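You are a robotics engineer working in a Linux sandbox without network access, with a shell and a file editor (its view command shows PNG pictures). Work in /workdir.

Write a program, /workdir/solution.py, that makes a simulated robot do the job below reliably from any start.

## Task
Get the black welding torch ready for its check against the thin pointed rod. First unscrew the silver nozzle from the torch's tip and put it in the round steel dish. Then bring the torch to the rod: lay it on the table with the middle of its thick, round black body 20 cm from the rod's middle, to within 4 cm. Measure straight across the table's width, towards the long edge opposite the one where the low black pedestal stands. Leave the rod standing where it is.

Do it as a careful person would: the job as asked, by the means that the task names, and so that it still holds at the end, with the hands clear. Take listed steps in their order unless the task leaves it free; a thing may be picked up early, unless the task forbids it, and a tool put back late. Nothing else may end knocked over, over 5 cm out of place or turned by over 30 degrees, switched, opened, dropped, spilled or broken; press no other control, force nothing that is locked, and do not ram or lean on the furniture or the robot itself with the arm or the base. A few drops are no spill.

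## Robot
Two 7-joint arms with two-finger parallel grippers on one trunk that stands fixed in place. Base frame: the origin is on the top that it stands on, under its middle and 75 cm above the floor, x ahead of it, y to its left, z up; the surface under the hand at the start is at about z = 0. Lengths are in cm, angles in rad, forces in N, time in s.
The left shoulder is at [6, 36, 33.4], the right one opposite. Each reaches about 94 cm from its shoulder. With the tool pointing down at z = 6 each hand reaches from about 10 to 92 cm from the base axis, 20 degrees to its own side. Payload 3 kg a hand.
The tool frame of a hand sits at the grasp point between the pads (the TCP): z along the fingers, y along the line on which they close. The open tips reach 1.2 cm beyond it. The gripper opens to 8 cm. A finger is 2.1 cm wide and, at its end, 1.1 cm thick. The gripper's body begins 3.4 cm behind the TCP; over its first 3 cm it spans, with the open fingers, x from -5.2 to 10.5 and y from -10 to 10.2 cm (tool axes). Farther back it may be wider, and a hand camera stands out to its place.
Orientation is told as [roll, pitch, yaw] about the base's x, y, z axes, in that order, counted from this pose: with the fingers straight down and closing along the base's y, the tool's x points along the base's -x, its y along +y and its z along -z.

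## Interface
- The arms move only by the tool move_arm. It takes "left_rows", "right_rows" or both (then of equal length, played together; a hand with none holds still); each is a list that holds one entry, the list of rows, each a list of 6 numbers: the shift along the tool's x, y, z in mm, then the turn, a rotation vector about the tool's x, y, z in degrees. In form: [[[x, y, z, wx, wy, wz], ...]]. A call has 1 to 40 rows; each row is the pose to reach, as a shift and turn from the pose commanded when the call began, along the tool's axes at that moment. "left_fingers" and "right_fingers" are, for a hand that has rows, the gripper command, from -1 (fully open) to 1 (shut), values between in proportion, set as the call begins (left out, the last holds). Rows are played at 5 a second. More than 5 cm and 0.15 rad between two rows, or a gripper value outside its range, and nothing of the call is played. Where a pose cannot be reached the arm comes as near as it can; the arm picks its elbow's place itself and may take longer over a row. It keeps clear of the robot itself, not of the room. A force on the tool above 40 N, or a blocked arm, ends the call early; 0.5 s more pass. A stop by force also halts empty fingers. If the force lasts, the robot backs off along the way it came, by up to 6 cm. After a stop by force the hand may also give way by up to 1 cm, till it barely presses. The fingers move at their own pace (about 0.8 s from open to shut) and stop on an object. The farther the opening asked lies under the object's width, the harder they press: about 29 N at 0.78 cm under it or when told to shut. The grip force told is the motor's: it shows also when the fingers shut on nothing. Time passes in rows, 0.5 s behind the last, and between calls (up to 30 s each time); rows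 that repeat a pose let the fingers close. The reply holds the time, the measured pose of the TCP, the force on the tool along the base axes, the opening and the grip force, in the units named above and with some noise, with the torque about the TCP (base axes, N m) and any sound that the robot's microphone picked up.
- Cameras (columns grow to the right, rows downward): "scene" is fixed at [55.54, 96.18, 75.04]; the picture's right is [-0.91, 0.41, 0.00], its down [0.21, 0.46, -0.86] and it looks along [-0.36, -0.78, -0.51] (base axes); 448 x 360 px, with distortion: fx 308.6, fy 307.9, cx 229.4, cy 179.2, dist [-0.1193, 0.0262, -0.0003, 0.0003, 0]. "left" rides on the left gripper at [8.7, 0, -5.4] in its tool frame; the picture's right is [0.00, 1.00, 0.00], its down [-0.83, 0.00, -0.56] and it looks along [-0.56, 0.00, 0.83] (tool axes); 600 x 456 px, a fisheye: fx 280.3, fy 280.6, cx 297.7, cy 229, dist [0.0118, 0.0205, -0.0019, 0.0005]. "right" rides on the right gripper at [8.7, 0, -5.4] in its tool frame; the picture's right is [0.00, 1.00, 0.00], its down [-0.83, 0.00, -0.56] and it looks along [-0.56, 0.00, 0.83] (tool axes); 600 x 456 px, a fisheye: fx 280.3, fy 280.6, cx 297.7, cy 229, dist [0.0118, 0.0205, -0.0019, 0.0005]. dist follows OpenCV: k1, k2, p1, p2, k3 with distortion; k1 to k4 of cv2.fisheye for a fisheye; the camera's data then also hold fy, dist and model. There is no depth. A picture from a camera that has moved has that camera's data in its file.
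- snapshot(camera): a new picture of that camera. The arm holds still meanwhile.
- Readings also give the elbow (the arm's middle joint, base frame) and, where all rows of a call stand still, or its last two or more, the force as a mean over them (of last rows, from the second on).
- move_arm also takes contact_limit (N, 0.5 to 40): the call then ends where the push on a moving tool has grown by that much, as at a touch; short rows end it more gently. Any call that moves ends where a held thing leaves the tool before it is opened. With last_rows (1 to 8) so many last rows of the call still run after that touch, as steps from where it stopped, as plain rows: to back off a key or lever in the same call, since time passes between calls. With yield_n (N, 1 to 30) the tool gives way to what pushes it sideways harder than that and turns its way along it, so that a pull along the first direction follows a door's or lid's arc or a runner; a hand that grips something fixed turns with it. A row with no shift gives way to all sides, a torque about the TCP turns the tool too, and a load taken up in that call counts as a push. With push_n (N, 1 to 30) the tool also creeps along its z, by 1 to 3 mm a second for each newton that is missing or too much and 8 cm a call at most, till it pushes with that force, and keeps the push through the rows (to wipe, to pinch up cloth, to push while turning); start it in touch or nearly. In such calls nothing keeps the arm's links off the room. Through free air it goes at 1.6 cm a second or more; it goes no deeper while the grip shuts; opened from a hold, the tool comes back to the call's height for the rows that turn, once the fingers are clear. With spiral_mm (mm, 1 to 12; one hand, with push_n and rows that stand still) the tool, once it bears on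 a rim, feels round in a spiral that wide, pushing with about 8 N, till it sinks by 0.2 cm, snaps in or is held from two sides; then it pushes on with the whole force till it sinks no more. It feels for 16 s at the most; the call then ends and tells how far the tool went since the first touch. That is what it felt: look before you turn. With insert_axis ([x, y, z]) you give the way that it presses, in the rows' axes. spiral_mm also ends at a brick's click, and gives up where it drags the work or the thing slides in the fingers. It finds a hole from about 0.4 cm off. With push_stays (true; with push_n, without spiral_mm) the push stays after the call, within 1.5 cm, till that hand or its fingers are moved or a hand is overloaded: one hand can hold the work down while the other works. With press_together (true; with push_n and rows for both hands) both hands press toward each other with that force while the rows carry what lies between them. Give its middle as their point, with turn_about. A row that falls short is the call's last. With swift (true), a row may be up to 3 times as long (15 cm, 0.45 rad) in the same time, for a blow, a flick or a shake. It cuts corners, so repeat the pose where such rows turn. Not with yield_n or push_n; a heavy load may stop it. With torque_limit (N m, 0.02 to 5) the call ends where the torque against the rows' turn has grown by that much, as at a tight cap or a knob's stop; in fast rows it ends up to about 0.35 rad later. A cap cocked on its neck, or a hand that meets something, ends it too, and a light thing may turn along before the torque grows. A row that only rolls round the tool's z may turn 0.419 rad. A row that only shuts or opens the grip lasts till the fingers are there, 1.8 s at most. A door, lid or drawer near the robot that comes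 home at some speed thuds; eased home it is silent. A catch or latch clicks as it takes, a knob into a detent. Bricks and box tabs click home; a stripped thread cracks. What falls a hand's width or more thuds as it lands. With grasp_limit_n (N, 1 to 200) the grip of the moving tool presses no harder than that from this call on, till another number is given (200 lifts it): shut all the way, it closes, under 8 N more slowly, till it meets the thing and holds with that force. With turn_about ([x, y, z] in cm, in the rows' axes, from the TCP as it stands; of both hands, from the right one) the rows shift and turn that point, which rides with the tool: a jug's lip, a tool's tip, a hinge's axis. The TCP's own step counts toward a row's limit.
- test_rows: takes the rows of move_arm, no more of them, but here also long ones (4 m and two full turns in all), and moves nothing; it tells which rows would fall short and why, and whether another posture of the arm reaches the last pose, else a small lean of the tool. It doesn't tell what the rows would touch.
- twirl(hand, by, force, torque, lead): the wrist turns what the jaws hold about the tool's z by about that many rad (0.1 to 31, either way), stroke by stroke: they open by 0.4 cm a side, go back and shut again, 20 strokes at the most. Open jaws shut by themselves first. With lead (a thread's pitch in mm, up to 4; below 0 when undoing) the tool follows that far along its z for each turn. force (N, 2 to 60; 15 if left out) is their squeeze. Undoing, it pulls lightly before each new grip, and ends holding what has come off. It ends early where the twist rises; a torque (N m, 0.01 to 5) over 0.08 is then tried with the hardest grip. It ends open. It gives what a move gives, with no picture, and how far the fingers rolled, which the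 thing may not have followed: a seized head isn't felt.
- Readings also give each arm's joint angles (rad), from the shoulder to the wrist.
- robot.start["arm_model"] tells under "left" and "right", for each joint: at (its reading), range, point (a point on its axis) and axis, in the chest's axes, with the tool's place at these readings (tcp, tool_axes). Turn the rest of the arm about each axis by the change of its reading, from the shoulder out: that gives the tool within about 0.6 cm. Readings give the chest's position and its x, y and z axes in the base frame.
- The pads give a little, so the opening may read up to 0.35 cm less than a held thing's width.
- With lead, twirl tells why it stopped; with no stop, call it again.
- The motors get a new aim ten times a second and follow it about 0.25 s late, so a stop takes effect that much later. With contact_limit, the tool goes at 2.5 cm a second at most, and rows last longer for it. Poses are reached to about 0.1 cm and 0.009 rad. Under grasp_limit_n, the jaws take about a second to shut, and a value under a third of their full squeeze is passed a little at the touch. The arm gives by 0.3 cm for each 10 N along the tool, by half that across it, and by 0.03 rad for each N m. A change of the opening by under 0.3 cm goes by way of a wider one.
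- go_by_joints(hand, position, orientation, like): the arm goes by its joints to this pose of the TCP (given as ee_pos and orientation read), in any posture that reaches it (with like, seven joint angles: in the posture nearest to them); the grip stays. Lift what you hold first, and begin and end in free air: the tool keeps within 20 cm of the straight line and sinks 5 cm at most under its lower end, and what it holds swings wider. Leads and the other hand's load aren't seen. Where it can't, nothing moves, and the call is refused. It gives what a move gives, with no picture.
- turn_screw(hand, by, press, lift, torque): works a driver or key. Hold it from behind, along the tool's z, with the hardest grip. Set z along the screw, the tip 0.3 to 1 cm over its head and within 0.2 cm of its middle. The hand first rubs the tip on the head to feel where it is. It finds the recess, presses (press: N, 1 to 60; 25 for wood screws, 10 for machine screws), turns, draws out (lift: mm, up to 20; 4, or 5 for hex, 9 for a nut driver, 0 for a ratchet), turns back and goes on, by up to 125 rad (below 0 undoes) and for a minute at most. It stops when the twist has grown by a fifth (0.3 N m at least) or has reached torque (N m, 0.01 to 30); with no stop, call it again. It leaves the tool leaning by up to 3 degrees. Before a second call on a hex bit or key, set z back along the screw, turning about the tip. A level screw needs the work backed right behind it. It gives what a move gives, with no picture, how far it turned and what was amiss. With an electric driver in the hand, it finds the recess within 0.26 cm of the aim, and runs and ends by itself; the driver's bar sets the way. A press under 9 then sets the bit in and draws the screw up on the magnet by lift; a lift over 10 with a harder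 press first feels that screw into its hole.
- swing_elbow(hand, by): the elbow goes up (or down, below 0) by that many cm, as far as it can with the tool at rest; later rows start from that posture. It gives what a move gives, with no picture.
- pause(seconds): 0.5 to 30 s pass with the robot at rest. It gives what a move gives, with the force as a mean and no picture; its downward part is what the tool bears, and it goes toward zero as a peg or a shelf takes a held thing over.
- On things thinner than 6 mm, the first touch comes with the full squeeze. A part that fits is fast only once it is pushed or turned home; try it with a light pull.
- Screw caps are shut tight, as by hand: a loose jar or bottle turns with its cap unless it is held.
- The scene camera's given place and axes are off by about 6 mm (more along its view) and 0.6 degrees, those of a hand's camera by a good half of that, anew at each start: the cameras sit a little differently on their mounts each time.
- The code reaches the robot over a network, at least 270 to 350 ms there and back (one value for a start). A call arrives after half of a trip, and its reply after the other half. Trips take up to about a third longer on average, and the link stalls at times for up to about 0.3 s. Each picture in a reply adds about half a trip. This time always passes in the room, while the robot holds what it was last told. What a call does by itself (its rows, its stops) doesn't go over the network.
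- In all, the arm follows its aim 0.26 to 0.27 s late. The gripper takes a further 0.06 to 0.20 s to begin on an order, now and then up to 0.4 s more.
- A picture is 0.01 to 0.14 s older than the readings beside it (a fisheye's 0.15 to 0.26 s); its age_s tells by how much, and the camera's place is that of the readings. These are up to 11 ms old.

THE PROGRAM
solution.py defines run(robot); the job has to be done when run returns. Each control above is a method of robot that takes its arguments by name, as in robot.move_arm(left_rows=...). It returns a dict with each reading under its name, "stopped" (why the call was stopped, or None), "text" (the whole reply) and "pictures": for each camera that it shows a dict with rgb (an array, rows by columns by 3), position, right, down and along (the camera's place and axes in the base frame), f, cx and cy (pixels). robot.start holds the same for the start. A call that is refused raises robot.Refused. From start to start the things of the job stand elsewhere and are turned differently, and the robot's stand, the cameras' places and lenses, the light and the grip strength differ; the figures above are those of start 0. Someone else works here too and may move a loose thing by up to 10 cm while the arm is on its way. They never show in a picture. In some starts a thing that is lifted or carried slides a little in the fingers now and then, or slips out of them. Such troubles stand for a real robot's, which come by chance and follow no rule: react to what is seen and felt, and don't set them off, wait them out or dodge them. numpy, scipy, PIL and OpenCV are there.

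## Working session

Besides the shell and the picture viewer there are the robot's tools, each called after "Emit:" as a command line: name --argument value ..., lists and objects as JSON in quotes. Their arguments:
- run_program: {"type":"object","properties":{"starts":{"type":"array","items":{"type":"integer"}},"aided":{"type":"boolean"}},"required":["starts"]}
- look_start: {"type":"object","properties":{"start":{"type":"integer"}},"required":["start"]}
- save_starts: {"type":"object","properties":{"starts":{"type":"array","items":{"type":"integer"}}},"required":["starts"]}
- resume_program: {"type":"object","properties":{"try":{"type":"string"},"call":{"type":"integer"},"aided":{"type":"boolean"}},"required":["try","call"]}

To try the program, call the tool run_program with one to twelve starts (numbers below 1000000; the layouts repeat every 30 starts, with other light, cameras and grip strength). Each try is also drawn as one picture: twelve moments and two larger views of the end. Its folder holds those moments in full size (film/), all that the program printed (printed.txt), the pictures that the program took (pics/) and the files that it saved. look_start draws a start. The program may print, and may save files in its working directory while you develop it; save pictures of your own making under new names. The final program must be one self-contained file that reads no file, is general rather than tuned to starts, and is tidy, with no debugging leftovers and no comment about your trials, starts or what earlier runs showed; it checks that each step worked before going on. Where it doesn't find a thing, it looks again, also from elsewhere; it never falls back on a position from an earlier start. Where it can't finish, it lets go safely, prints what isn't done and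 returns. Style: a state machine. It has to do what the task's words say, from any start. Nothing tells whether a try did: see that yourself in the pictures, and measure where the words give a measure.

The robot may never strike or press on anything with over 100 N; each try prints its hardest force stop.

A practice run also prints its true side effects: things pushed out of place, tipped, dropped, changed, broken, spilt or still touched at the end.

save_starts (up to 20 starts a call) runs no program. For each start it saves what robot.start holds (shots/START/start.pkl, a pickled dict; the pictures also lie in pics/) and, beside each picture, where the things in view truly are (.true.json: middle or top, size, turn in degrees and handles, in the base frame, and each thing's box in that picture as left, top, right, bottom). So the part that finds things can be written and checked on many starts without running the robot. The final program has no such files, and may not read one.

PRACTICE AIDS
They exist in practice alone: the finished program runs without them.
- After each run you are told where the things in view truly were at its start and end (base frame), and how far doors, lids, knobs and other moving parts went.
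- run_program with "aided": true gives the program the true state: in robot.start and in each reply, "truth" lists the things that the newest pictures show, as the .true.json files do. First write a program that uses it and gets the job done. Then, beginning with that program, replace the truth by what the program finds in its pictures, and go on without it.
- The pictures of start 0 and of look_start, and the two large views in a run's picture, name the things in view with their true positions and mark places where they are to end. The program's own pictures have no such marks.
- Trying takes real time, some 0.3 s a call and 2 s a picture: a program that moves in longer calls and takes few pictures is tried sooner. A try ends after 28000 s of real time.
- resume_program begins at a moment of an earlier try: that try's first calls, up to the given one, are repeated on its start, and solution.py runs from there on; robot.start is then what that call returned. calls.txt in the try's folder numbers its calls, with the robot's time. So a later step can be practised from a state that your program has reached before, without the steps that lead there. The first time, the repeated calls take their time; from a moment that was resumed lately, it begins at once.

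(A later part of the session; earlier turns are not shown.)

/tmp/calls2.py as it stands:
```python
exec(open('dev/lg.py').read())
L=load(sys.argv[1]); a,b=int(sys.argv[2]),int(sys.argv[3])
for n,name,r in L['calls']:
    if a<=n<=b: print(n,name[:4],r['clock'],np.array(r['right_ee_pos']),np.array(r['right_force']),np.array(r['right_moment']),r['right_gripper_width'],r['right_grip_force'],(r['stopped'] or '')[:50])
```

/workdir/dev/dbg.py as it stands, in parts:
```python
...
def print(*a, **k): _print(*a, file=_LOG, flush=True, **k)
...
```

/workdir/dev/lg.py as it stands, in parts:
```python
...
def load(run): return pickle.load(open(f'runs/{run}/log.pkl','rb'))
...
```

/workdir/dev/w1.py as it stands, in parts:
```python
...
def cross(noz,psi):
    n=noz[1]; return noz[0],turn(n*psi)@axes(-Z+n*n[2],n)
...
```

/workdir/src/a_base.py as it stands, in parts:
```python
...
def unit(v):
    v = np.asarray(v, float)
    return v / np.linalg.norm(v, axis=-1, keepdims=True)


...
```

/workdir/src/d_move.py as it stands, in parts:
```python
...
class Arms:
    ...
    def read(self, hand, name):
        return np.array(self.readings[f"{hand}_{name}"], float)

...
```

View /workdir/runs/075_start390/film.png

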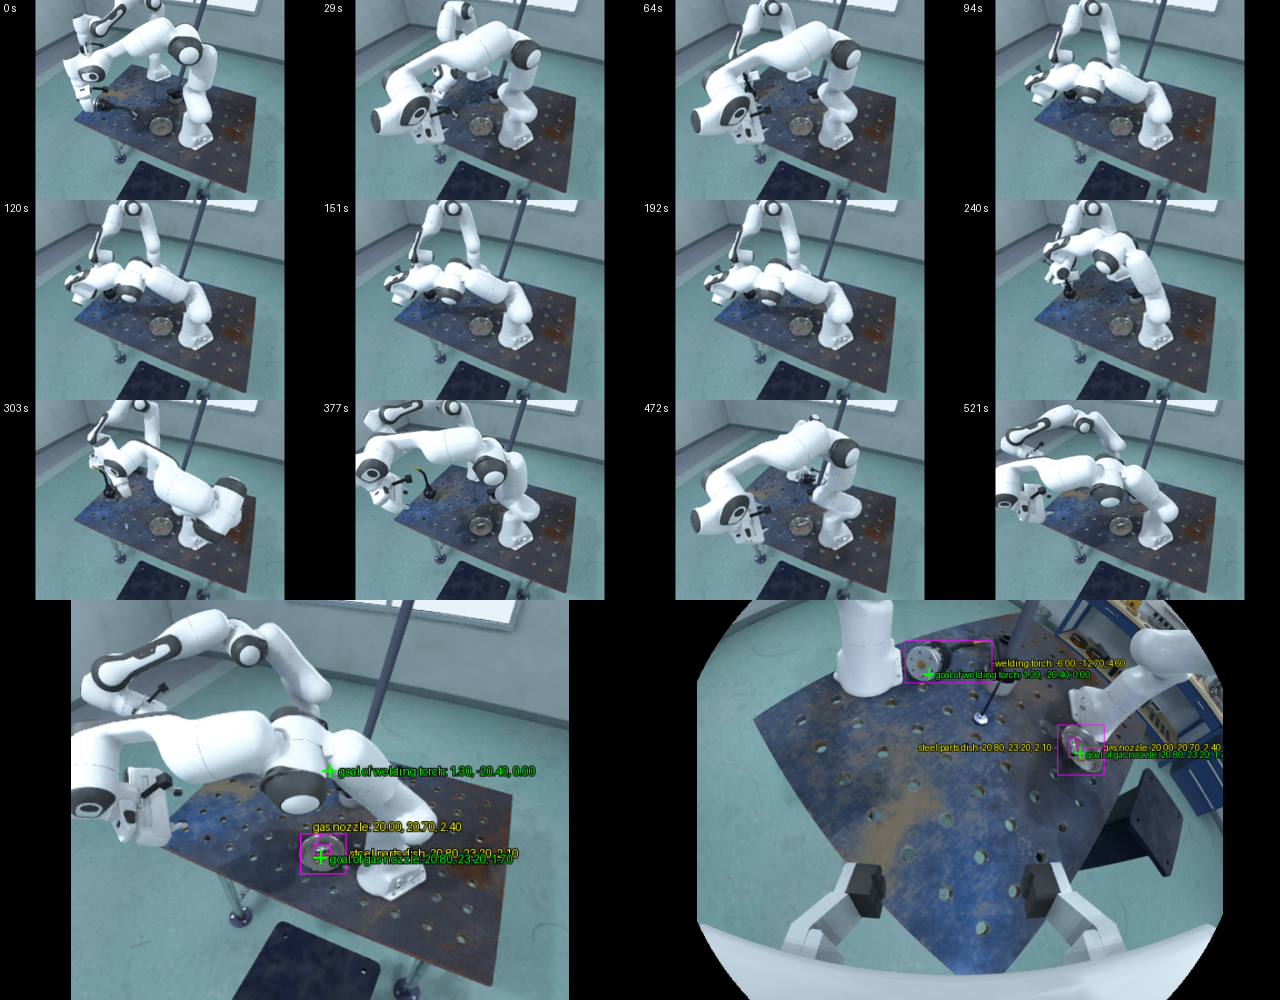

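```bash
cd /workdir && python3 /tmp/calls2.py 075_start390 184 206 | cut -c1-130; python3 - <<'EOF'
exec(open('dev/lg.py').read())
L=load('075_start390'); C={n:r for n,_,r in L['calls']}
F0,M0=np.array([0,0,-12.4]),np.array(C[185]['right_moment'])
F=np.mean([C[n]['right_force'] for n in range(191,198)],0)-F0; M=np.mean([C[n]['right_moment'] for n in range(191,198)],0)-M0
p=np.mean([C[n]['right_ee_pos'] for n in range(191,198)],0); r=np.cross(F,M)/(F@F)*100
print(F,M,'line',[ (p+r+t*unit(F)).round(1) for t in (-15,-10,-5,0,5)], 'resid',M@unit(F))
print(C[195]['right_joint angles'],L['arm_model']['right']['range'])
EOF
```

```text
184 move 433.6 [-12.2  -15.65  24.67] [  0.2  -1.3 -11.5] [ 0.31  0.67 -0.03] 3.63 36.9 
185 move 442.5 [ -7.97 -16.35  13.89] [ -0.2  -0.1 -11.9] [0.33 0.66 0.05] 3.63 36.8 
186 move 447.8 [ -5.78 -16.54   8.14] [ -2.    2.2 -12.9] [0.3  0.69 0.01] 3.63 37.6 stopped in row 22 (right hand): the force on 
187 move 449.2 [ -5.73 -16.55   7.78] [ -0.8   1.  -12.8] [0.24 0.6  0.08] 3.63 36.6 
188 move 450.7 [ -5.7  -16.54   7.44] [ -0.8   0.4 -11.7] [0.22 0.54 0.03] 3.63 36.7 
189 move 452.1 [ -5.69 -16.56   7.2 ] [-1.5  1.9 -9.6] [0.05 0.44 0.15] 3.63 36.9 
190 move 453.6 [ -5.7  -16.52   6.91] [ -1.6   1.6 -11. ] [0.12 0.49 0.09] 3.63 37.4 
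191 move 455.0 [ -5.71 -16.54   6.65] [-3.   3.9 -9.6] [0.01 0.33 0.08] 3.63 36.7 
192 move 456.5 [ -5.73 -16.52   6.35] [-3.5  3.3 -9.6] [-0.02  0.27  0.04] 3.63 36.7 
193 move 457.9 [ -5.74 -16.52   6.04] [-2.2  1.9 -9.5] [0.08 0.42 0.06] 3.63 37.1 
194 move 459.4 [ -5.71 -16.53   5.92] [-3.3  4.1 -8.5] [-0.04  0.3   0.  ] 3.63 36.9 
195 move 460.8 [ -5.71 -16.55   5.71] [-3.4  4.5 -9. ] [-0.08  0.29  0.18] 3.63 37.1 
196 move 462.3 [ -5.68 -16.56   5.38] [-2.9  4.4 -7.9] [-0.13  0.25  0.2 ] 3.63 36.9 
197 move 463.7 [ -5.71 -16.56   5.03] [-2.2  3.1 -9.3] [0.04 0.38 0.12] 3.63 36.6 
198 move 465.2 [ -5.7  -16.54   4.82] [ -2.3   2.  -10.4] [0.19 0.48 0.07] 3.63 37.0 
199 move 466.6 [ -5.67 -16.51   4.54] [ -1.7   1.8 -10.5] [0.21 0.58 0.03] 3.63 36.2 
200 move 468.1 [ -5.7  -16.47   4.24] [  0.4  -0.1 -12.8] [0.34 0.69 0.01] 3.63 36.4 
201 move 469.7 [ -5.6  -16.34   4.99] [  0.3  -1.3 -11.7] [0.35 0.66 0.01] 3.62 36.2 stopped in row 1 (right hand): the force on t
202 paus 472.0 [ -5.65 -16.33   4.98] [ -0.2   0.4 -12.6] [0.37 0.66 0.01] 3.62 36.4 
203 move 474.3 [ -5.62 -16.37   3.22] [-1.4  1.7 -9.7] [0.25 0.58 0.  ] 3.62 36.6 stopped in row 7 (right hand): the force on the 
204 move 475.8 [ -5.65 -16.33   3.13] [-2.3  1.  -4. ] [ 0.06  0.21 -0.02] 3.62 36.1 
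205 move 477.2 [ -5.66 -16.33   3.1 ] [-0.5 -0.4 -0.4] [-0.07 -0.04 -0.04] 3.62 36.2 
206 move 480.3 [ -5.72 -16.34   3.14] [ 0.1 -0.2 -0.8] [0.   0.02 0.01] 6.05 0.1 
[-2.93  3.6   3.34] [-0.35 -0.34  0.05] line [array([  6. , -29.1,   4. ]), array([  3.4, -26. ,   6.9]), array([  0.8, -22.8,   9.8]), array([ -1.7, -19.7,  12.8]), array([ -4.3, -16.5,  15.7])] resid -0.007239983330144729
[0.925, -1.41, 1.92, 2.674, 1.042, 1.489, -1.127] [[-2.86234, 2.86234], [-1.72788, 1.72788], [-2.86234, 2.86234], [0.10472, 3.03687], [-2.86234, 2.86234], [-0.57596, 3.12414], [-3.64774, 2.07694]]
```

```bash
cd /workdir && wc -l src/*.py dev/dbg.py && cat src/a_base.py src/b_body.py
```

```text
  146 src/a_base.py
   88 src/b_body.py
  349 src/c_see.py
  313 src/d_move.py
  443 src/e_job.py
   55 dev/dbg.py
 1394 total
"""Unscrew the welding torch's nozzle, put it in the dish and lay the torch down by the rod.

Lengths are in cm, angles in rad, forces in N, all in the base frame unless said otherwise.
A pose is a pair (position, rotation matrix).
"""
import re
from contextlib import suppress

import cv2
import numpy as np
from scipy.spatial.transform import Rotation

X, Y, Z = np.eye(3)
FLAT = np.array([1.0, 1.0, 0.0])
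HANDS = ("left", "right")
OTHER = {"left": "right", "right": "left"}
TOOL_DOWN = np.diag([-1.0, 1.0, -1.0])

# The things of the job. The torch's frame sits in the nut at the root of its neck,
# with z along the neck (away from the body) and x towards the side that the neck bends to.
TABLE_HALF_WIDTH, TABLE_HALF_LENGTH = 38.0, 58.0
ROD_HEIGHT, GOAL_DISTANCE, GOAL_TOLERANCE = 13.7, 20.0, 4.0
DISH_RADIUS, DISH_RIM, DISH_FLOOR_RADIUS, DISH_FLOOR = 7.4, 4.2, 6.3, 1.4
NUT_WIDTH, NOZZLE_WIDTH, NOZZLE_LENGTH = 3.63, 1.9, 5.2
BODY_MIDDLE, BODY_RADIUS = np.array([0.0, 0.0, -6.4]), 4.9
FLANGE_DEPTH = 13.05
BEND = np.array([0.0, 0.0, 12.5])
NOZZLE_AXIS = np.array([np.sin(0.71), 0.0, np.cos(0.71)])
NOZZLE_MIDDLE = BEND + 7.6 * NOZZLE_AXIS
LYING_TILT, LYING_ROLL, ROLLED_OVER = 1.76, 1.42, (1.95, 2.5)


class Trouble(Exception):
    """A step did not work."""


class NoWay(Trouble):
    """No free way was found, and nothing has moved."""


# ---------------------------------------------------------------- geometry

def unit(v):
    v = np.asarray(v, float)
    return v / np.linalg.norm(v, axis=-1, keepdims=True)


def turn(vector):
    return Rotation.from_rotvec(vector).as_matrix()


def turn_between(a, b):
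    """The rotation vector, in a's axes, that takes the axes a to the axes b."""
    return Rotation.from_matrix(a.T @ b).as_rotvec()


def axes(z, x):
    """The axes with this z, and x as near to the given one as can be."""
    z = unit(z)
    x = unit(x - z * np.dot(x, z))
    return np.column_stack([x, np.cross(z, x), z])


def level(angle):
    return np.stack([np.cos(angle), np.sin(angle), np.zeros_like(angle)], -1)


def bearing(v):
    return np.arctan2(v[1], v[0])


def compose(a, b):
    return a[0] + a[1] @ b[0], a[1] @ b[1]


def inverse(pose):
    return -pose[1].T @ pose[0], pose[1].T


def shifted(pose, shift):
    return pose[0] + shift, pose[1]


def steps(poses, length, angle):
    """The poses along a path, after its first, no farther apart than length and angle."""
    out = []
    for (p, a), (q, b) in zip(poses, poses[1:]):
        w = turn_between(a, b)
        n = max(1, int(np.ceil(max(np.linalg.norm(q - p) / length, np.linalg.norm(w) / angle))))
        out += [(p + (q - p) * k / n, a @ turn(w * k / n)) for k in range(1, n + 1)]
    return out


def torch_at(stance):
    """The torch's pose from a stance.

    A stance holds the body's x, y and z, the neck's heading and its tilt from upright, the roll of the bend
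    as the torch is taken up, and the lean by which hand and torch are then rolled on together.
    """
    angles = np.stack([stance[..., 3], stance[..., 4], stance[..., 5] + stance[..., 6] + np.pi], -1)
    rotation = Rotation.from_euler("ZYZ", angles.reshape(-1, 3)).as_matrix().reshape(*stance.shape[:-1], 3, 3)
    return stance[..., :3] - rotation @ BODY_MIDDLE, rotation


def stance_of(x=0.0, y=0.0, z=0.0, heading=0.0, tilt=0.0, roll=0.0, lean=0.0):
    return np.stack(np.broadcast_arrays(x, y, z, heading, tilt, roll, lean), -1).astype(float)


def resting_tilt(roll):
    """The neck's tilt when the torch lies on its body and on its bend or, rolled over farther, on its tip."""
    return LYING_TILT + 0.23 * np.minimum(np.cos(roll) - np.cos(LYING_ROLL), 0.08)


def lying(x, y, heading, roll):
    """The stance of the torch as it lies on the table."""
    return stance_of(x, y, BODY_RADIUS, heading, resting_tilt(roll), roll)


def standing(x, y, heading, roll):
    """The stance of the torch as it stands on its flange."""
    return stance_of(x, y, FLANGE_DEPTH + BODY_MIDDLE[2], heading, 0.0, roll)


def leaned(stance, lean):
    """The same pose of the torch, for a hand that takes it rolled by lean about its neck."""
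    return stance + stance_of(roll=-lean, lean=lean)


def is_standing(stance):
    return stance[4] < LYING_TILT / 2


def at_rest(stance):
    """The stance in which the torch comes to rest from this one."""
    x, y, _, heading, _, roll, lean = stance
    return (standing if is_standing(stance) else lying)(x, y, heading, roll + lean)


def climb(score, start, step):
    """The parameters near start with the best score; score rates a whole array of parameter rows."""
    best, rng = np.array(start, float), np.random.default_rng(0)
    for scale in (1, 1, 0.6, 0.4, 0.25, 0.15):
        trials = best + np.vstack([np.zeros(len(best)), rng.normal(size=(250, len(best)))]) * np.multiply(step, scale)
        scores = score(trials)
        best = trials[np.argsort(scores)[-4:]].mean(0)
    return best, scores.max()


# ---------------------------------------------------------------- the robot's shape

# Spheres (x, y, z, radius) round the hand with its camera and wrist, in the tool frame, and round the torch.
HAND_SHAPE = np.array([[0, y, -6.8, 3.6] for y in (-6.8, -3.4, 0, 3.4, 6.8)] + [
    [-2.5, 0, -6.5, 3], [8, 0, -6, 3.2], [0, 3.2, -1.3, 2.5], [0, -3.2, -1.3, 2.5],
    [0, 0, -14, 5.5], [0, 0, -21, 6], [0, 0, -28, 6]])
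TORCH_SHAPE = np.array([[0, 0, -10.6, 5.2], [*BODY_MIDDLE, BODY_RADIUS]] + [[0, 0, z, 1.2] for z in (3, 5.4, 7.8, 10.2)]
                       + [[*(BEND + d * NOZZLE_AXIS), 1.2] for d in (0, 2.4, 4.8, 7.2, 9.4)])
# Capsules (end, end, radius) round the trunk: the leaning mast with its foot and plate, and the arms' columns and feet.
LEFT_FOOT = np.array([6.0, 36.0, 0.0])
TRUNK = [((0, 0, 0), (0, 0, 3.5), 4.9), ((-1, 0, 10), (-25, 0, 120), 1.8), ((-9.5, 0, 10), (-9.5, 0, 11), 2.9)] + [
    part for side in (1, -1) for part in (((6, 1.5 * side, 9.3), (-9, 1.5 * side, 9.3), 1.8),
                                          ((6, 36 * side, 0), (6, 36 * side, 33), 7.2),
                                          ((3, 36 * side, 2), (-3, 36 * side, 2), 7.5),
                                          ((6.5, 28.3 * side, 0), (-6, 31 * side, 0), 2.7),
                                          ((6.5, 28.6 * side, 0), (6, 31 * side, 15), 2.2))]
# The robot keeps its hand and wrist about this far from the axes of the other arm.
SHY_SHAPE = np.array([[0, -6.8, -6.8, 15], [0, 6.8, -6.8, 15], [0, 0, -21, 23]])
TIGHTEST_ELBOW = 2.88


def put(pose, shape):
    """A shape's spheres at one pose or at many."""
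    centres = pose[0][..., None, :] + shape[:, :3] @ np.swapaxes(pose[1], -1, -2)
    return np.concatenate([centres, np.broadcast_to(shape[:, 3:], centres[..., :1].shape)], -1)


def gaps(spheres, capsules):
    """For each sphere, the room between it and the nearest capsule."""
    room = np.full(spheres.shape[:-1], np.inf)
    for a, b, radius in capsules:
        offset, along = spheres[..., :3] - a, np.subtract(b, a)
        offset -= np.clip(offset @ along / (along @ along + 1e-9), 0, 1)[..., None] * along
        room = np.minimum(room, np.sqrt(np.einsum("...i,...i", offset, offset)) - radius)
    return room - spheres[..., 3]


def as_capsules(spheres):
    return [(s[:3], s[:3], s[3]) for s in spheres]


class Chain:
    """An arm's kinematics, for many postures at once."""

    def __init__(self, model, chest):
        self.home, self.limits = np.array(model["at"]), np.array(model["range"])
        self.limits[3, 1] = min(self.limits[3, 1], TIGHTEST_ELBOW)
        self.points, self.hinges = np.array(model["point"]) + chest, unit(model["axis"])
        self.tool = np.array(model["tcp"]) + chest, Rotation.from_matrix(np.array(model["tool_axes"]).T).as_matrix()

    def forward(self, q):
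        rotation, shift, points, hinges = np.tile(np.eye(3), (len(q), 1, 1)), np.zeros((len(q), 3)), [], []
        for j, (point, hinge) in enumerate(zip(self.points, self.hinges)):
            points.append(rotation @ point + shift)
            hinges.append(rotation @ hinge)
            joint = turn(np.outer(q[:, j] - self.home[j], hinge))
            shift = shift + np.einsum("nij,nj->ni", rotation, point - joint @ point)
            rotation = rotation @ joint
        return rotation @ self.tool[0] + shift, rotation @ self.tool[1], np.stack(points, 1), np.stack(hinges, 1)

    def solve(self, pose, q, rounds=30):
        """Postures near q that reach the pose, and how far each is from a joint's limit (below 0: it falls short)."""
        low, high = self.limits.T
        for k in range(rounds):
            position, rotation, points, hinges = self.forward(q)
            error = np.hstack([(pose[0] - position) / 30,
                               Rotation.from_matrix(pose[1] @ rotation.transpose(0, 2, 1)).as_rotvec()])
            jacobian_t = np.concatenate([np.cross(hinges, (position[:, None] - points) / 30), hinges], 2)
            jacobian = jacobian_t.transpose(0, 2, 1)
            relief = -0.3 * ((2 * q - low - high) / (high - low)) ** 5 * (k < rounds - 2)
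            wanted = error[..., None] - jacobian @ relief[..., None]
            move = (jacobian_t @ np.linalg.solve(jacobian @ jacobian_t + 0.002 * np.eye(6), wanted))[..., 0] + relief
            q = np.clip(q + move * np.minimum(1, 0.4 / (abs(move).max(1, keepdims=True) + 1e-9)), low, high)
        miss = np.linalg.norm(error, axis=1)
        return q, np.where(miss < 0.01, np.minimum(q - low, high - q).min(1), -miss)

    def shape(self, q):
        """Spheres round the arm and its hand, for each posture."""
        position, rotation, points, _ = self.forward(q)
        links = [points[:, a] + (points[:, b] - points[:, a]) * t for a, b in ((1, 2), (3, 4)) for t in np.linspace(0, 1, 6)]
        links = np.dstack([np.stack(links, 1), np.full((len(q), len(links)), 6.8)])
        return np.hstack([links, put((position, rotation), HAND_SHAPE)])

    def room(self, q, capsules):
        """The room between the capsules and the forearm with its hand, for each posture."""
        return gaps(self.shape(q)[:, 6:], capsules).min(1)
```

```bash
cd /workdir && cat src/c_see.py
```

```text
# ---------------------------------------------------------------- seeing

class View:
    """A picture that can be asked for its light and colour at points in the room; unseen points give NaN."""

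    def __init__(self, picture, hidden=()):
        self.picture, self.eye = picture, np.array(picture["position"], float)
        self.axes = np.array([picture["right"], picture["down"], picture["along"]], float)
        rgb = cv2.GaussianBlur(picture["rgb"].astype(np.float32), (0, 0), 0.7)
        red, green, blue = np.log(rgb + 10).transpose(2, 0, 1)
        self.layers = {"light": np.log(rgb.mean(2) + 10), "green": green - (red + blue) / 2, "warm": red - blue}
        self.layers["dull"] = 5 * np.maximum(self.layers["green"] - np.quantile(self.layers["green"], 0.3), 0) - self.layers["light"]
        blind = np.zeros(red.shape, np.uint8)
        if picture["model"] == "fisheye":
            rows, columns = np.indices(blind.shape)
            blind[np.hypot(columns - picture["cx"], rows - picture["cy"]) > 1.1 * picture["f"]] = 1
        for *centre, radius in hidden:
            distance, pixel = np.linalg.norm(centre - self.eye), self.project(np.array(centre))
            if distance > 1.5 * radius and pixel[0] > -1e3:
                cv2.circle(blind, tuple(int(v) for v in pixel), int(picture["f"] * radius / distance), 1, -1)
        for layer in self.layers.values():
            layer[blind > 0] = np.nan

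    def project(self, points):
        x, y, z = np.moveaxis((points - self.eye) @ self.axes.T, -1, 0)
        k, r = self.picture["dist"], np.hypot(x, y) + 1e-9
        angle = np.arctan2(r, z)
        if self.picture["model"] == "fisheye":
            s, widest = angle ** 2, 1.5
            scale = angle * (1 + s * (k[0] + s * (k[1] + s * (k[2] + s * k[3])))) / r
        else:
            s, widest = np.tan(np.minimum(angle, 1.0)) ** 2, 1.0
            scale = np.sqrt(s) * (1 + s * (k[0] + s * (k[1] + s * k[4]))) / r
        pixel = np.stack([self.picture["f"] * x * scale + self.picture["cx"],
                          self.picture["fy"] * y * scale + self.picture["cy"]], -1)
        return np.where(angle[..., None] < widest, pixel, -1e4)

    def at(self, layer, points):
        return self.sample(self.layers[layer], points)

    def sample(self, image, points):
        pixels = self.project(points).astype(np.float32)
        shape = pixels.shape[:-1]
        pixels = pixels.reshape(shape[0], -1, 2)
        return cv2.remap(image, pixels, None, cv2.INTER_LINEAR, borderValue=np.nan).reshape(shape)


def soft(contrast, full):
    """A contrast as a vote between -1 and 1; what is not seen does not vote."""
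    return np.nan_to_num(np.tanh(contrast / full))


def grid(centre, half, step):
    """Points on the table's plane, in rows along x and columns along y."""
    x, y = (np.arange(-h, h + step / 2, step) for h in np.broadcast_to(half, 2))
    return np.dstack([*np.meshgrid(x, y, indexing="ij"), np.zeros((len(x), len(y)))]) + np.asarray(centre) * FLAT


def peaks(score, points, count, apart):
    """The best places in a map of scores, with their scores."""
    score, found = score.copy(), []
    for _ in range(count):
        best = np.unravel_index(score.argmax(), score.shape)
        found.append((points[best], score[best]))
        score[np.linalg.norm(points - points[best], axis=-1) < apart] = -np.inf
    return found


class Table:
    """The table top: its middle, and the level direction across it that leads away from the pedestal."""

    def __init__(self, middle, across):
        self.middle, self.across, self.along = middle, across, np.cross(Z, across)

    def inside(self, points):
        """How far points lie within the table's edge."""
        offset = points - self.middle
        return np.minimum(TABLE_HALF_WIDTH - abs(offset @ self.across), TABLE_HALF_LENGTH - abs(offset @ self.along))

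    def points(self, step):
        x, y, _ = np.moveaxis(grid(np.zeros(3), (TABLE_HALF_WIDTH, TABLE_HALF_LENGTH), step), -1, 0)
        return self.middle + x[..., None] * self.across + y[..., None] * self.along


def find_table(views):
    """Fit the top's rectangle against the green floor, then look for the dark pedestal beyond its long edges."""
    points = grid(20 * X, 110, 1.0)
    floors, lights = [], []
    for view in views:
        green, light = view.at("green", points), view.at("light", points)
        seen = np.clip(green[np.isfinite(green)] * 400 + 100, 0, 255).astype(np.uint8)
        split = (cv2.threshold(seen, 0, 255, cv2.THRESH_OTSU)[0] - 100) / 400
        floors.append(np.tanh((green - split) / 0.03))
        lights.append(light - np.median(light[green > split]))
    floor = np.nan_to_num(np.fmax.reduce(floors)).astype(np.float32)
    x, y, _ = np.moveaxis(grid(np.zeros(3), 80, 1.0), -1, 0)
    best = (-np.inf, None, None)
    for angle in np.arange(0, np.pi, np.pi / 180):
        u, v = x * np.cos(angle) + y * np.sin(angle), y * np.cos(angle) - x * np.sin(angle)
        beyond = np.maximum(abs(u) - TABLE_HALF_WIDTH, abs(v) - TABLE_HALF_LENGTH)
        band = (np.clip(beyond, -1, 1) * np.clip(6 - abs(beyond), 0, 1)).astype(np.float32)
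        middle, score = peaks(cv2.filter2D(floor, -1, band / abs(band).sum()), points, 1, 1)[0]
        best = max(best, (score, middle, angle), key=lambda fit: fit[0])
    score, middle, angle = best
    u, v = ((points - middle) @ level(angle + k) for k in (0, np.pi / 2))
    dark = sum(cv2.erode(((light < -0.8) & (floor < 0.5)).astype(np.uint8), np.ones((7, 7))).astype(float)
               for light, floor in zip(lights, floors))
    ahead, behind = (dark[(abs(side * u - TABLE_HALF_WIDTH - 22) < 22) & (abs(v) < TABLE_HALF_LENGTH)].sum()
                     for side in (1, -1))
    DBG('table', round(float(score), 2), ahead, behind)
    if score < 0.4 or max(ahead, behind) < 2 * min(ahead, behind) + 30:
        return None
    return Table(middle, level(angle) * (-1 if ahead > behind else 1))


def find_rod(views, points):
    """The foot of a thin dark upright line that the views agree on; points is a grid with steps of 0.4."""
    def votes(view, feet, full):
        line = feet[..., None, :] + np.linspace(2, ROD_HEIGHT - 1, 8)[:, None] * Z
        side = unit(np.cross(Z, line - view.eye)) * np.maximum(0.8, np.linalg.norm(line - view.eye, axis=-1, keepdims=True) / 90)
        flanks = np.minimum(view.at("light", line + side), view.at("light", line - side))
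        return soft(flanks - view.at("light", line), full).mean(-1).astype(np.float32)

    maps = [cv2.GaussianBlur(cv2.dilate(votes(view, points, 0.2).clip(0) ** 2, np.ones((3, 3))), (0, 0), 1.0) ** 0.5 for view in views]
    foot = best_fit(peaks(np.mean(maps, 0), points, 2, 6), 0.35, 1.15)
    if foot is None:
        return None
    near_views = [view for view in views if view.picture["model"] == "fisheye"]
    return climb(lambda feet: sum(votes(view, feet, 1.0) for view in near_views), foot, FLAT * 0.3)[0]


def best_fit(fits, least, lead):
    """The best of these fits, if its score is high enough and far enough ahead of the next one's."""
    (_, second), (best, score) = sorted(fits, key=lambda fit: fit[1])[-2:]
    DBG('  fit', best, score, second)
    return best if score > least and score > lead * second else None


def clear_spots(points, radius, capsules):
    """Those of the points round which a ball of this radius keeps off the capsules."""
    spots = points.reshape(-1, 3)
    return spots[gaps(np.column_stack([spots, np.full(len(spots), radius)]), capsules) > 0]


def find_dish(views, points, step):
    """The middle of a bright round rim that the views agree on; points is a grid with this step."""
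    around = level(np.arange(0, 2 * np.pi, np.pi / 18))

    def score(middles, reach):
        rim = [(middles[:, None] + around * DISH_RADIUS + Z * DISH_RIM, -around[None])]
        return np.mean([edge_votes(view, "light", rim, reach, 0.25).mean(1) for view in views], 0)

    spots = clear_spots(points, DISH_RADIUS - 2, TRUNK)
    return best_fit([climb(lambda trials: score(trials, 0.4), spot, FLAT * 0.5)
                     for spot, _ in peaks(score(spots, 1.3 * step), spots, 3, 8)], 0.35, 1.3)


# The black part's outline: height along the torch's z, radius, and the radius's slope.
OUTLINE = np.array([[z, 0.9, 0] for z in np.arange(1.8, 10.5, 1.2)] + [
    [0.6, 1.8, 0], [-0.8, 1.8, 0], [-2.2, 2.85, -0.4], [-3.0, 3.5, -1.0], [-3.5, 3.95, -0.8], [-4.0, 4.3, -0.6],
    [-4.5, 4.55, -0.4], [-5.5, 4.85, -0.15], [-6.5, 4.9, 0], [-8.3, 4.5, 0.2], [-9.2, 4.25, 0.3]])
BENT_OUTLINE = [[d, 0.9, 0] for d in (2.0, 2.8, 3.6)]
SILVER_RINGS = ((9.6, 4.2), (11.3, 4.6))
BRASS_RING = (4.2, 5.1)
NOZZLE_OUTLINE = [[d, 1.0, 0] for d in (5.6, 6.4, 7.2, 8.0, 8.8)]
LOOSE_OUTLINE = [[d, 1.0, 0] for d in np.linspace(-2, 2, 5)]
NOZZLE_PLACE = 2.9
PAD_CORNER = (1.0, 4.85, -0.52)


def sideways(eye, origin, axis):
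    """For axes through origins: the eye's height along them, its distance from them, and the way to it and across."""
    height = ((eye - origin) * axis).sum(-1, keepdims=True)
    toward = eye - origin - height * axis
    return height, np.linalg.norm(toward, axis=-1, keepdims=True), unit(toward), np.cross(axis, unit(toward))


def contour(eye, origin, axis, profile):
    """Where a turned shape's outline lies as seen from the eye, and the outward normals there."""
    height, radius, slope = np.tile(np.asarray(profile, float), (2, 1)).T[..., None]
    origin, axis = origin[:, None], axis[:, None]
    eye_height, distance, toward, across = sideways(eye, origin, axis)
    cosine = np.clip((radius - slope * (height - eye_height)) / distance, -1, 1)
    radial = cosine * toward + np.sqrt(1 - cosine ** 2) * np.repeat([[1], [-1]], len(profile), 0) * across
    return origin + height * axis + radius * radial, unit(radial - slope * axis)


def facing(eye, origin, axis, height, radius):
    """Three points on the eye's side of a ring, and the axis at each."""
    _, _, toward, across = sideways(eye, origin[:, None], axis[:, None])
    angle = np.array([[-0.6], [0.0], [0.6]])
    points = (origin + height * axis)[:, None] + radius * (np.cos(angle) * toward + np.sin(angle) * across)
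    return points, np.broadcast_to(axis[:, None], points.shape)


def edge_votes(view, layer, parts, reach, full):
    """For each edge point of the parts, the vote that the layer rises along its normal."""
    points, normals = (np.concatenate(column, 1) for column in zip(*parts))
    return soft(view.at(layer, points + normals * reach) - view.at(layer, points - normals * reach), full)


def brass_votes(view, bend, tip, reach):
    """The votes that the brass ring behind the nozzle begins and ends where it should."""
    (low, normal), (high, _) = (facing(view.eye, bend, tip, d, 1.0) for d in BRASS_RING)
    return edge_votes(view, "warm", [(low, normal), (high, -normal)], min(reach, 0.4), 0.5)


def torch_score(view, poses, reach):
    """How well the view shows the torch at each of these poses: black outline, silver rings and brass ring."""
    origin, rotation = poses
    neck, bend, tip = rotation[..., 2], origin + rotation @ BEND, rotation @ NOZZLE_AXIS
    parts = [contour(view.eye, origin, neck, OUTLINE), contour(view.eye, bend, tip, BENT_OUTLINE)]
    parts += [facing(view.eye, origin, -neck, depth, radius) for depth, radius in SILVER_RINGS]
    return np.hstack([edge_votes(view, "light", parts, reach, 0.3), brass_votes(view, bend, tip, reach)]).mean(1)


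def fit_torch(views, stance, reaches):
    """The stance, near the given one, at which the views show the torch at rest; and its score."""
    for reach in reaches:
        stance, score = climb(lambda trials: np.mean([torch_score(view, torch_at(trials), reach) for view in views], 0),
                              stance, stance_of(1, 1, heading=0.4 if is_standing(stance) else 0.07) * reach)
    return stance, score


def find_torch(views, points):
    """The stance of the lying or standing torch: a dark ball with a thin dark neck running out of it."""
    around, spots = level(np.arange(0, 2 * np.pi, np.pi / 8)), clear_spots(points, BODY_RADIUS - 1, TRUNK)
    total = 0
    for view in views:
        middle = spots[:, None] + Z * BODY_RADIUS
        sight = unit(middle - view.eye)
        right = unit(np.cross(sight, view.axes[1]))
        rays = around[:, :1] * right + around[:, 1:2] * np.cross(sight, right)
        total = total + soft(view.at("light", middle + rays * 5.8) - view.at("light", middle + rays * 3.6), 0.4).mean(-1)
    fits = []
    for middle, _ in peaks(total, spots, 3, 8):
        near = np.linspace(-2.4, 2.4, 5)
        x, y, heading = (part.ravel() for part in np.meshgrid(middle[0] + near, middle[1] + near, np.arange(0, 2 * np.pi, 0.08)))
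        kinds = lying(x, y, heading, LYING_ROLL), lying(x, y, heading, -LYING_ROLL), standing(x, y, heading, LYING_ROLL)
        rough = [trials[sum(torch_score(view, torch_at(trials), 0.8) for view in views).argmax()] for trials in kinds]
        fits.append(max((fit_torch(views, stance, (0.8, 0.45)) for stance in rough), key=lambda fit: fit[1]))
    stance = best_fit(fits, 0.3, 1.0)
    if stance is None or is_standing(stance):
        return stance
    fits = [fit_torch(views, lying(*stance[[0, 1, 3]], side * roll), (0.8, 0.45, 0.3))
            for side in (1, -1) for roll in (LYING_ROLL, *ROLLED_OVER)]
    DBG('  rolls', np.array([score for _, score in fits]))
    return max(fits, key=lambda fit: fit[1] - 0.08 * abs(fit[0][5]))[0]


def find_nozzle(views, spots):
    """The middle and axis of the loose nozzle at one of the spots on the table: a short bright bar that is not green."""
    def score(trials, reach):
        middle, axis = trials[:, :3], level(trials[:, 3])
        ends = axis[:, None] * [[1], [-1]]
        votes = [edge_votes(view, "dull", [contour(view.eye, middle, axis, LOOSE_OUTLINE),
                                           (middle[:, None] + ends * NOZZLE_LENGTH / 2, ends)], reach, 0.4) for view in views]
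        return np.sort(np.mean(votes, 0), 1) @ np.linspace(2, 0, 12) / 12

    around = level(np.arange(0, 2 * np.pi, np.pi / 6))
    blobs = sum(soft(view.at("dull", spots[:, None] + 3.2 * around) - view.at("dull", spots[:, None] + 0.5 * around), 0.4).mean(1)
                for view in views)
    fits = []
    for spot, _ in peaks(blobs, spots, 12, 3):
        trials = bars(grid(spot, 1.2, 0.6).reshape(-1, 3) + Z * spot[2])
        fits.append(climb(lambda trials: score(trials, 0.5), trials[score(trials, 0.7).argmax()], [0.3, 0.3, 0, 0.15]))
    best = max(fits, key=lambda fit: fit[1])
    best = best_fit([best] + [fit for fit in fits if np.linalg.norm((fit[0] - best[0])[:2]) > 3] + [(None, 0)], 0.42, 1.2)
    return None if best is None else (best[:3], level(best[3]))


def bars(middles):
    """Rows of x, y, z and heading: each of the middles with every heading."""
    return np.array([[*middle, heading] for middle in middles for heading in np.arange(0, np.pi, 0.15)])


def find_nozzle_in_dish(views, dish):
    """The middle and axis of the nozzle in the dish: a streaky bluish bar on the plain floor, beside the copper tips."""
    floor = grid(dish, 4, 0.35).reshape(-1, 3) + Z * (DISH_FLOOR + 1)
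    trials = bars(floor[np.linalg.norm((floor - dish) * FLAT, axis=1) < 4.1])
    along, across, _ = grid(np.zeros(3), (2.2, 0.7), 0.45).reshape(-1, 3).T[..., None]
    points = trials[:, None, :3] + along * level(trials[:, 3:]) + across * level(trials[:, 3:] + np.pi / 2)
    cues = []
    for view in views:
        plain, light = view.at("warm", floor[None]), view.layers["light"]
        if unit(view.eye - dish)[2] > 0.8 and np.isfinite(plain).mean() > 0.9:
            warm = view.layers["warm"] - np.nanmedian(plain)
            streaks = cv2.GaussianBlur(np.tanh(0.6 * np.hypot(cv2.Sobel(light, -1, 1, 0), cv2.Sobel(light, -1, 0, 1))), (0, 0), 1)
            steel = np.minimum(streaks + np.clip(-5 * warm, 0, 1), 1) * (cv2.dilate(warm, np.ones((3, 3))) < 0.15)
            cues.append(np.nan_to_num(view.sample(steel, points)))
    if not cues:
        return None
    scores = np.sort(np.mean(cues, 0), 1) @ np.linspace(2, 0, len(along)) / len(along)
    best = trials[scores.argmax()]
    DBG('  in dish', best, scores.max(), len(cues))
    return (best[:3], level(best[3])) if scores.max() > 0.47 else None


def fit_nozzle(views, pose):
    """The pose, near the given one, at which the views show the standing torch's neck and nozzle; and its score."""
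    def varied(change):
        rotation = turn(change[..., 3:]) @ pose[1]
        return pose[0] + change[..., :3], rotation

    def score(view, poses, reach):
        origin, rotation = poses
        bend, tip = origin + rotation @ BEND, rotation @ NOZZLE_AXIS
        black = [contour(view.eye, origin, rotation[..., 2], OUTLINE[2:8]), contour(view.eye, bend, tip, BENT_OUTLINE)]
        silver = [contour(view.eye, bend, tip, NOZZLE_OUTLINE)]
        return np.hstack([edge_votes(view, "light", black, reach, 0.3), brass_votes(view, bend, tip, reach),
                          abs(edge_votes(view, "light", silver, min(reach, 0.2), 0.3))]).mean(1)

    change = np.zeros(6)
    for reach in (0.9, 0.5, 0.25, 0.12):
        change, best = climb(lambda trials: np.mean([score(view, varied(trials), reach) for view in views], 0)
                             - 0.01 * ((trials / [1, 1, 0.5, 0.1, 0.1, 0.3]) ** 2).sum(1),
                             change, np.array([0.6, 0.6, 0.4, 0.05, 0.05, 0.2]) * reach)
    return varied(change), best


def free_places(view, dish):
    """The best places for the nozzle beside the copper tips in the dish, as (middle, axis, share of copper there)."""
    floor = grid(dish, DISH_FLOOR_RADIUS, 0.15) + Z * (DISH_FLOOR + 0.35)
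    floor = floor[None, np.linalg.norm((floor - dish) * FLAT, axis=-1) < DISH_FLOOR_RADIUS - 0.5]
    warm = view.at("warm", floor)[0]
    copper = np.nan_to_num(np.clip((warm - np.nanmedian(warm) - 0.15) / 0.3, 0, 1))
    outward = level(np.arange(0, 2 * np.pi, np.pi / 36))
    out, beside = ((floor[0] - dish) @ way.T for way in (outward, np.cross(Z, outward)))
    weights = np.exp(-((out - NOZZLE_PLACE) / 1.5) ** 2 - (beside / (0.7 * NOZZLE_LENGTH)) ** 4)
    share = copper @ weights / weights.sum(0)
    DBG('copper', copper.sum(), share.min(), share.max())
    return [(dish + way * NOZZLE_PLACE, np.cross(Z, way), -free) for way, free in peaks(-share, outward, 6, 0.4)]


def mounting_error(picture, tool):
    """How far a hand's camera sits from its given place, in the tool's axes, judged by the edges of the open pads."""
    view, (x, y, z) = View(picture), PAD_CORNER
    edges = [(x, y, z + d) for d in (0.1, 0.4, 0.7, 1.0, 1.3)] + [(x - d, y, z) for d in (0.15, 0.5, 0.85, 1.2, 1.5)]
    points = np.vstack([edges, np.multiply(edges, [1, -1, 1])])
    outward = np.sign(points) * Y
    error = np.zeros(3)
    for reach in (0.3, 0.12, 0.06):
        error, score = climb(lambda trials: edge_votes(view, "light", [(
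            tool[0] + (points - trials[:, None]) @ tool[1].T, (outward @ tool[1].T)[None])], reach, 1.0).mean(1),
            error, np.ones(3) * reach)
    DBG('mount', error, round(float(score), 2))
    return error if score > 0.3 else np.zeros(3)
```

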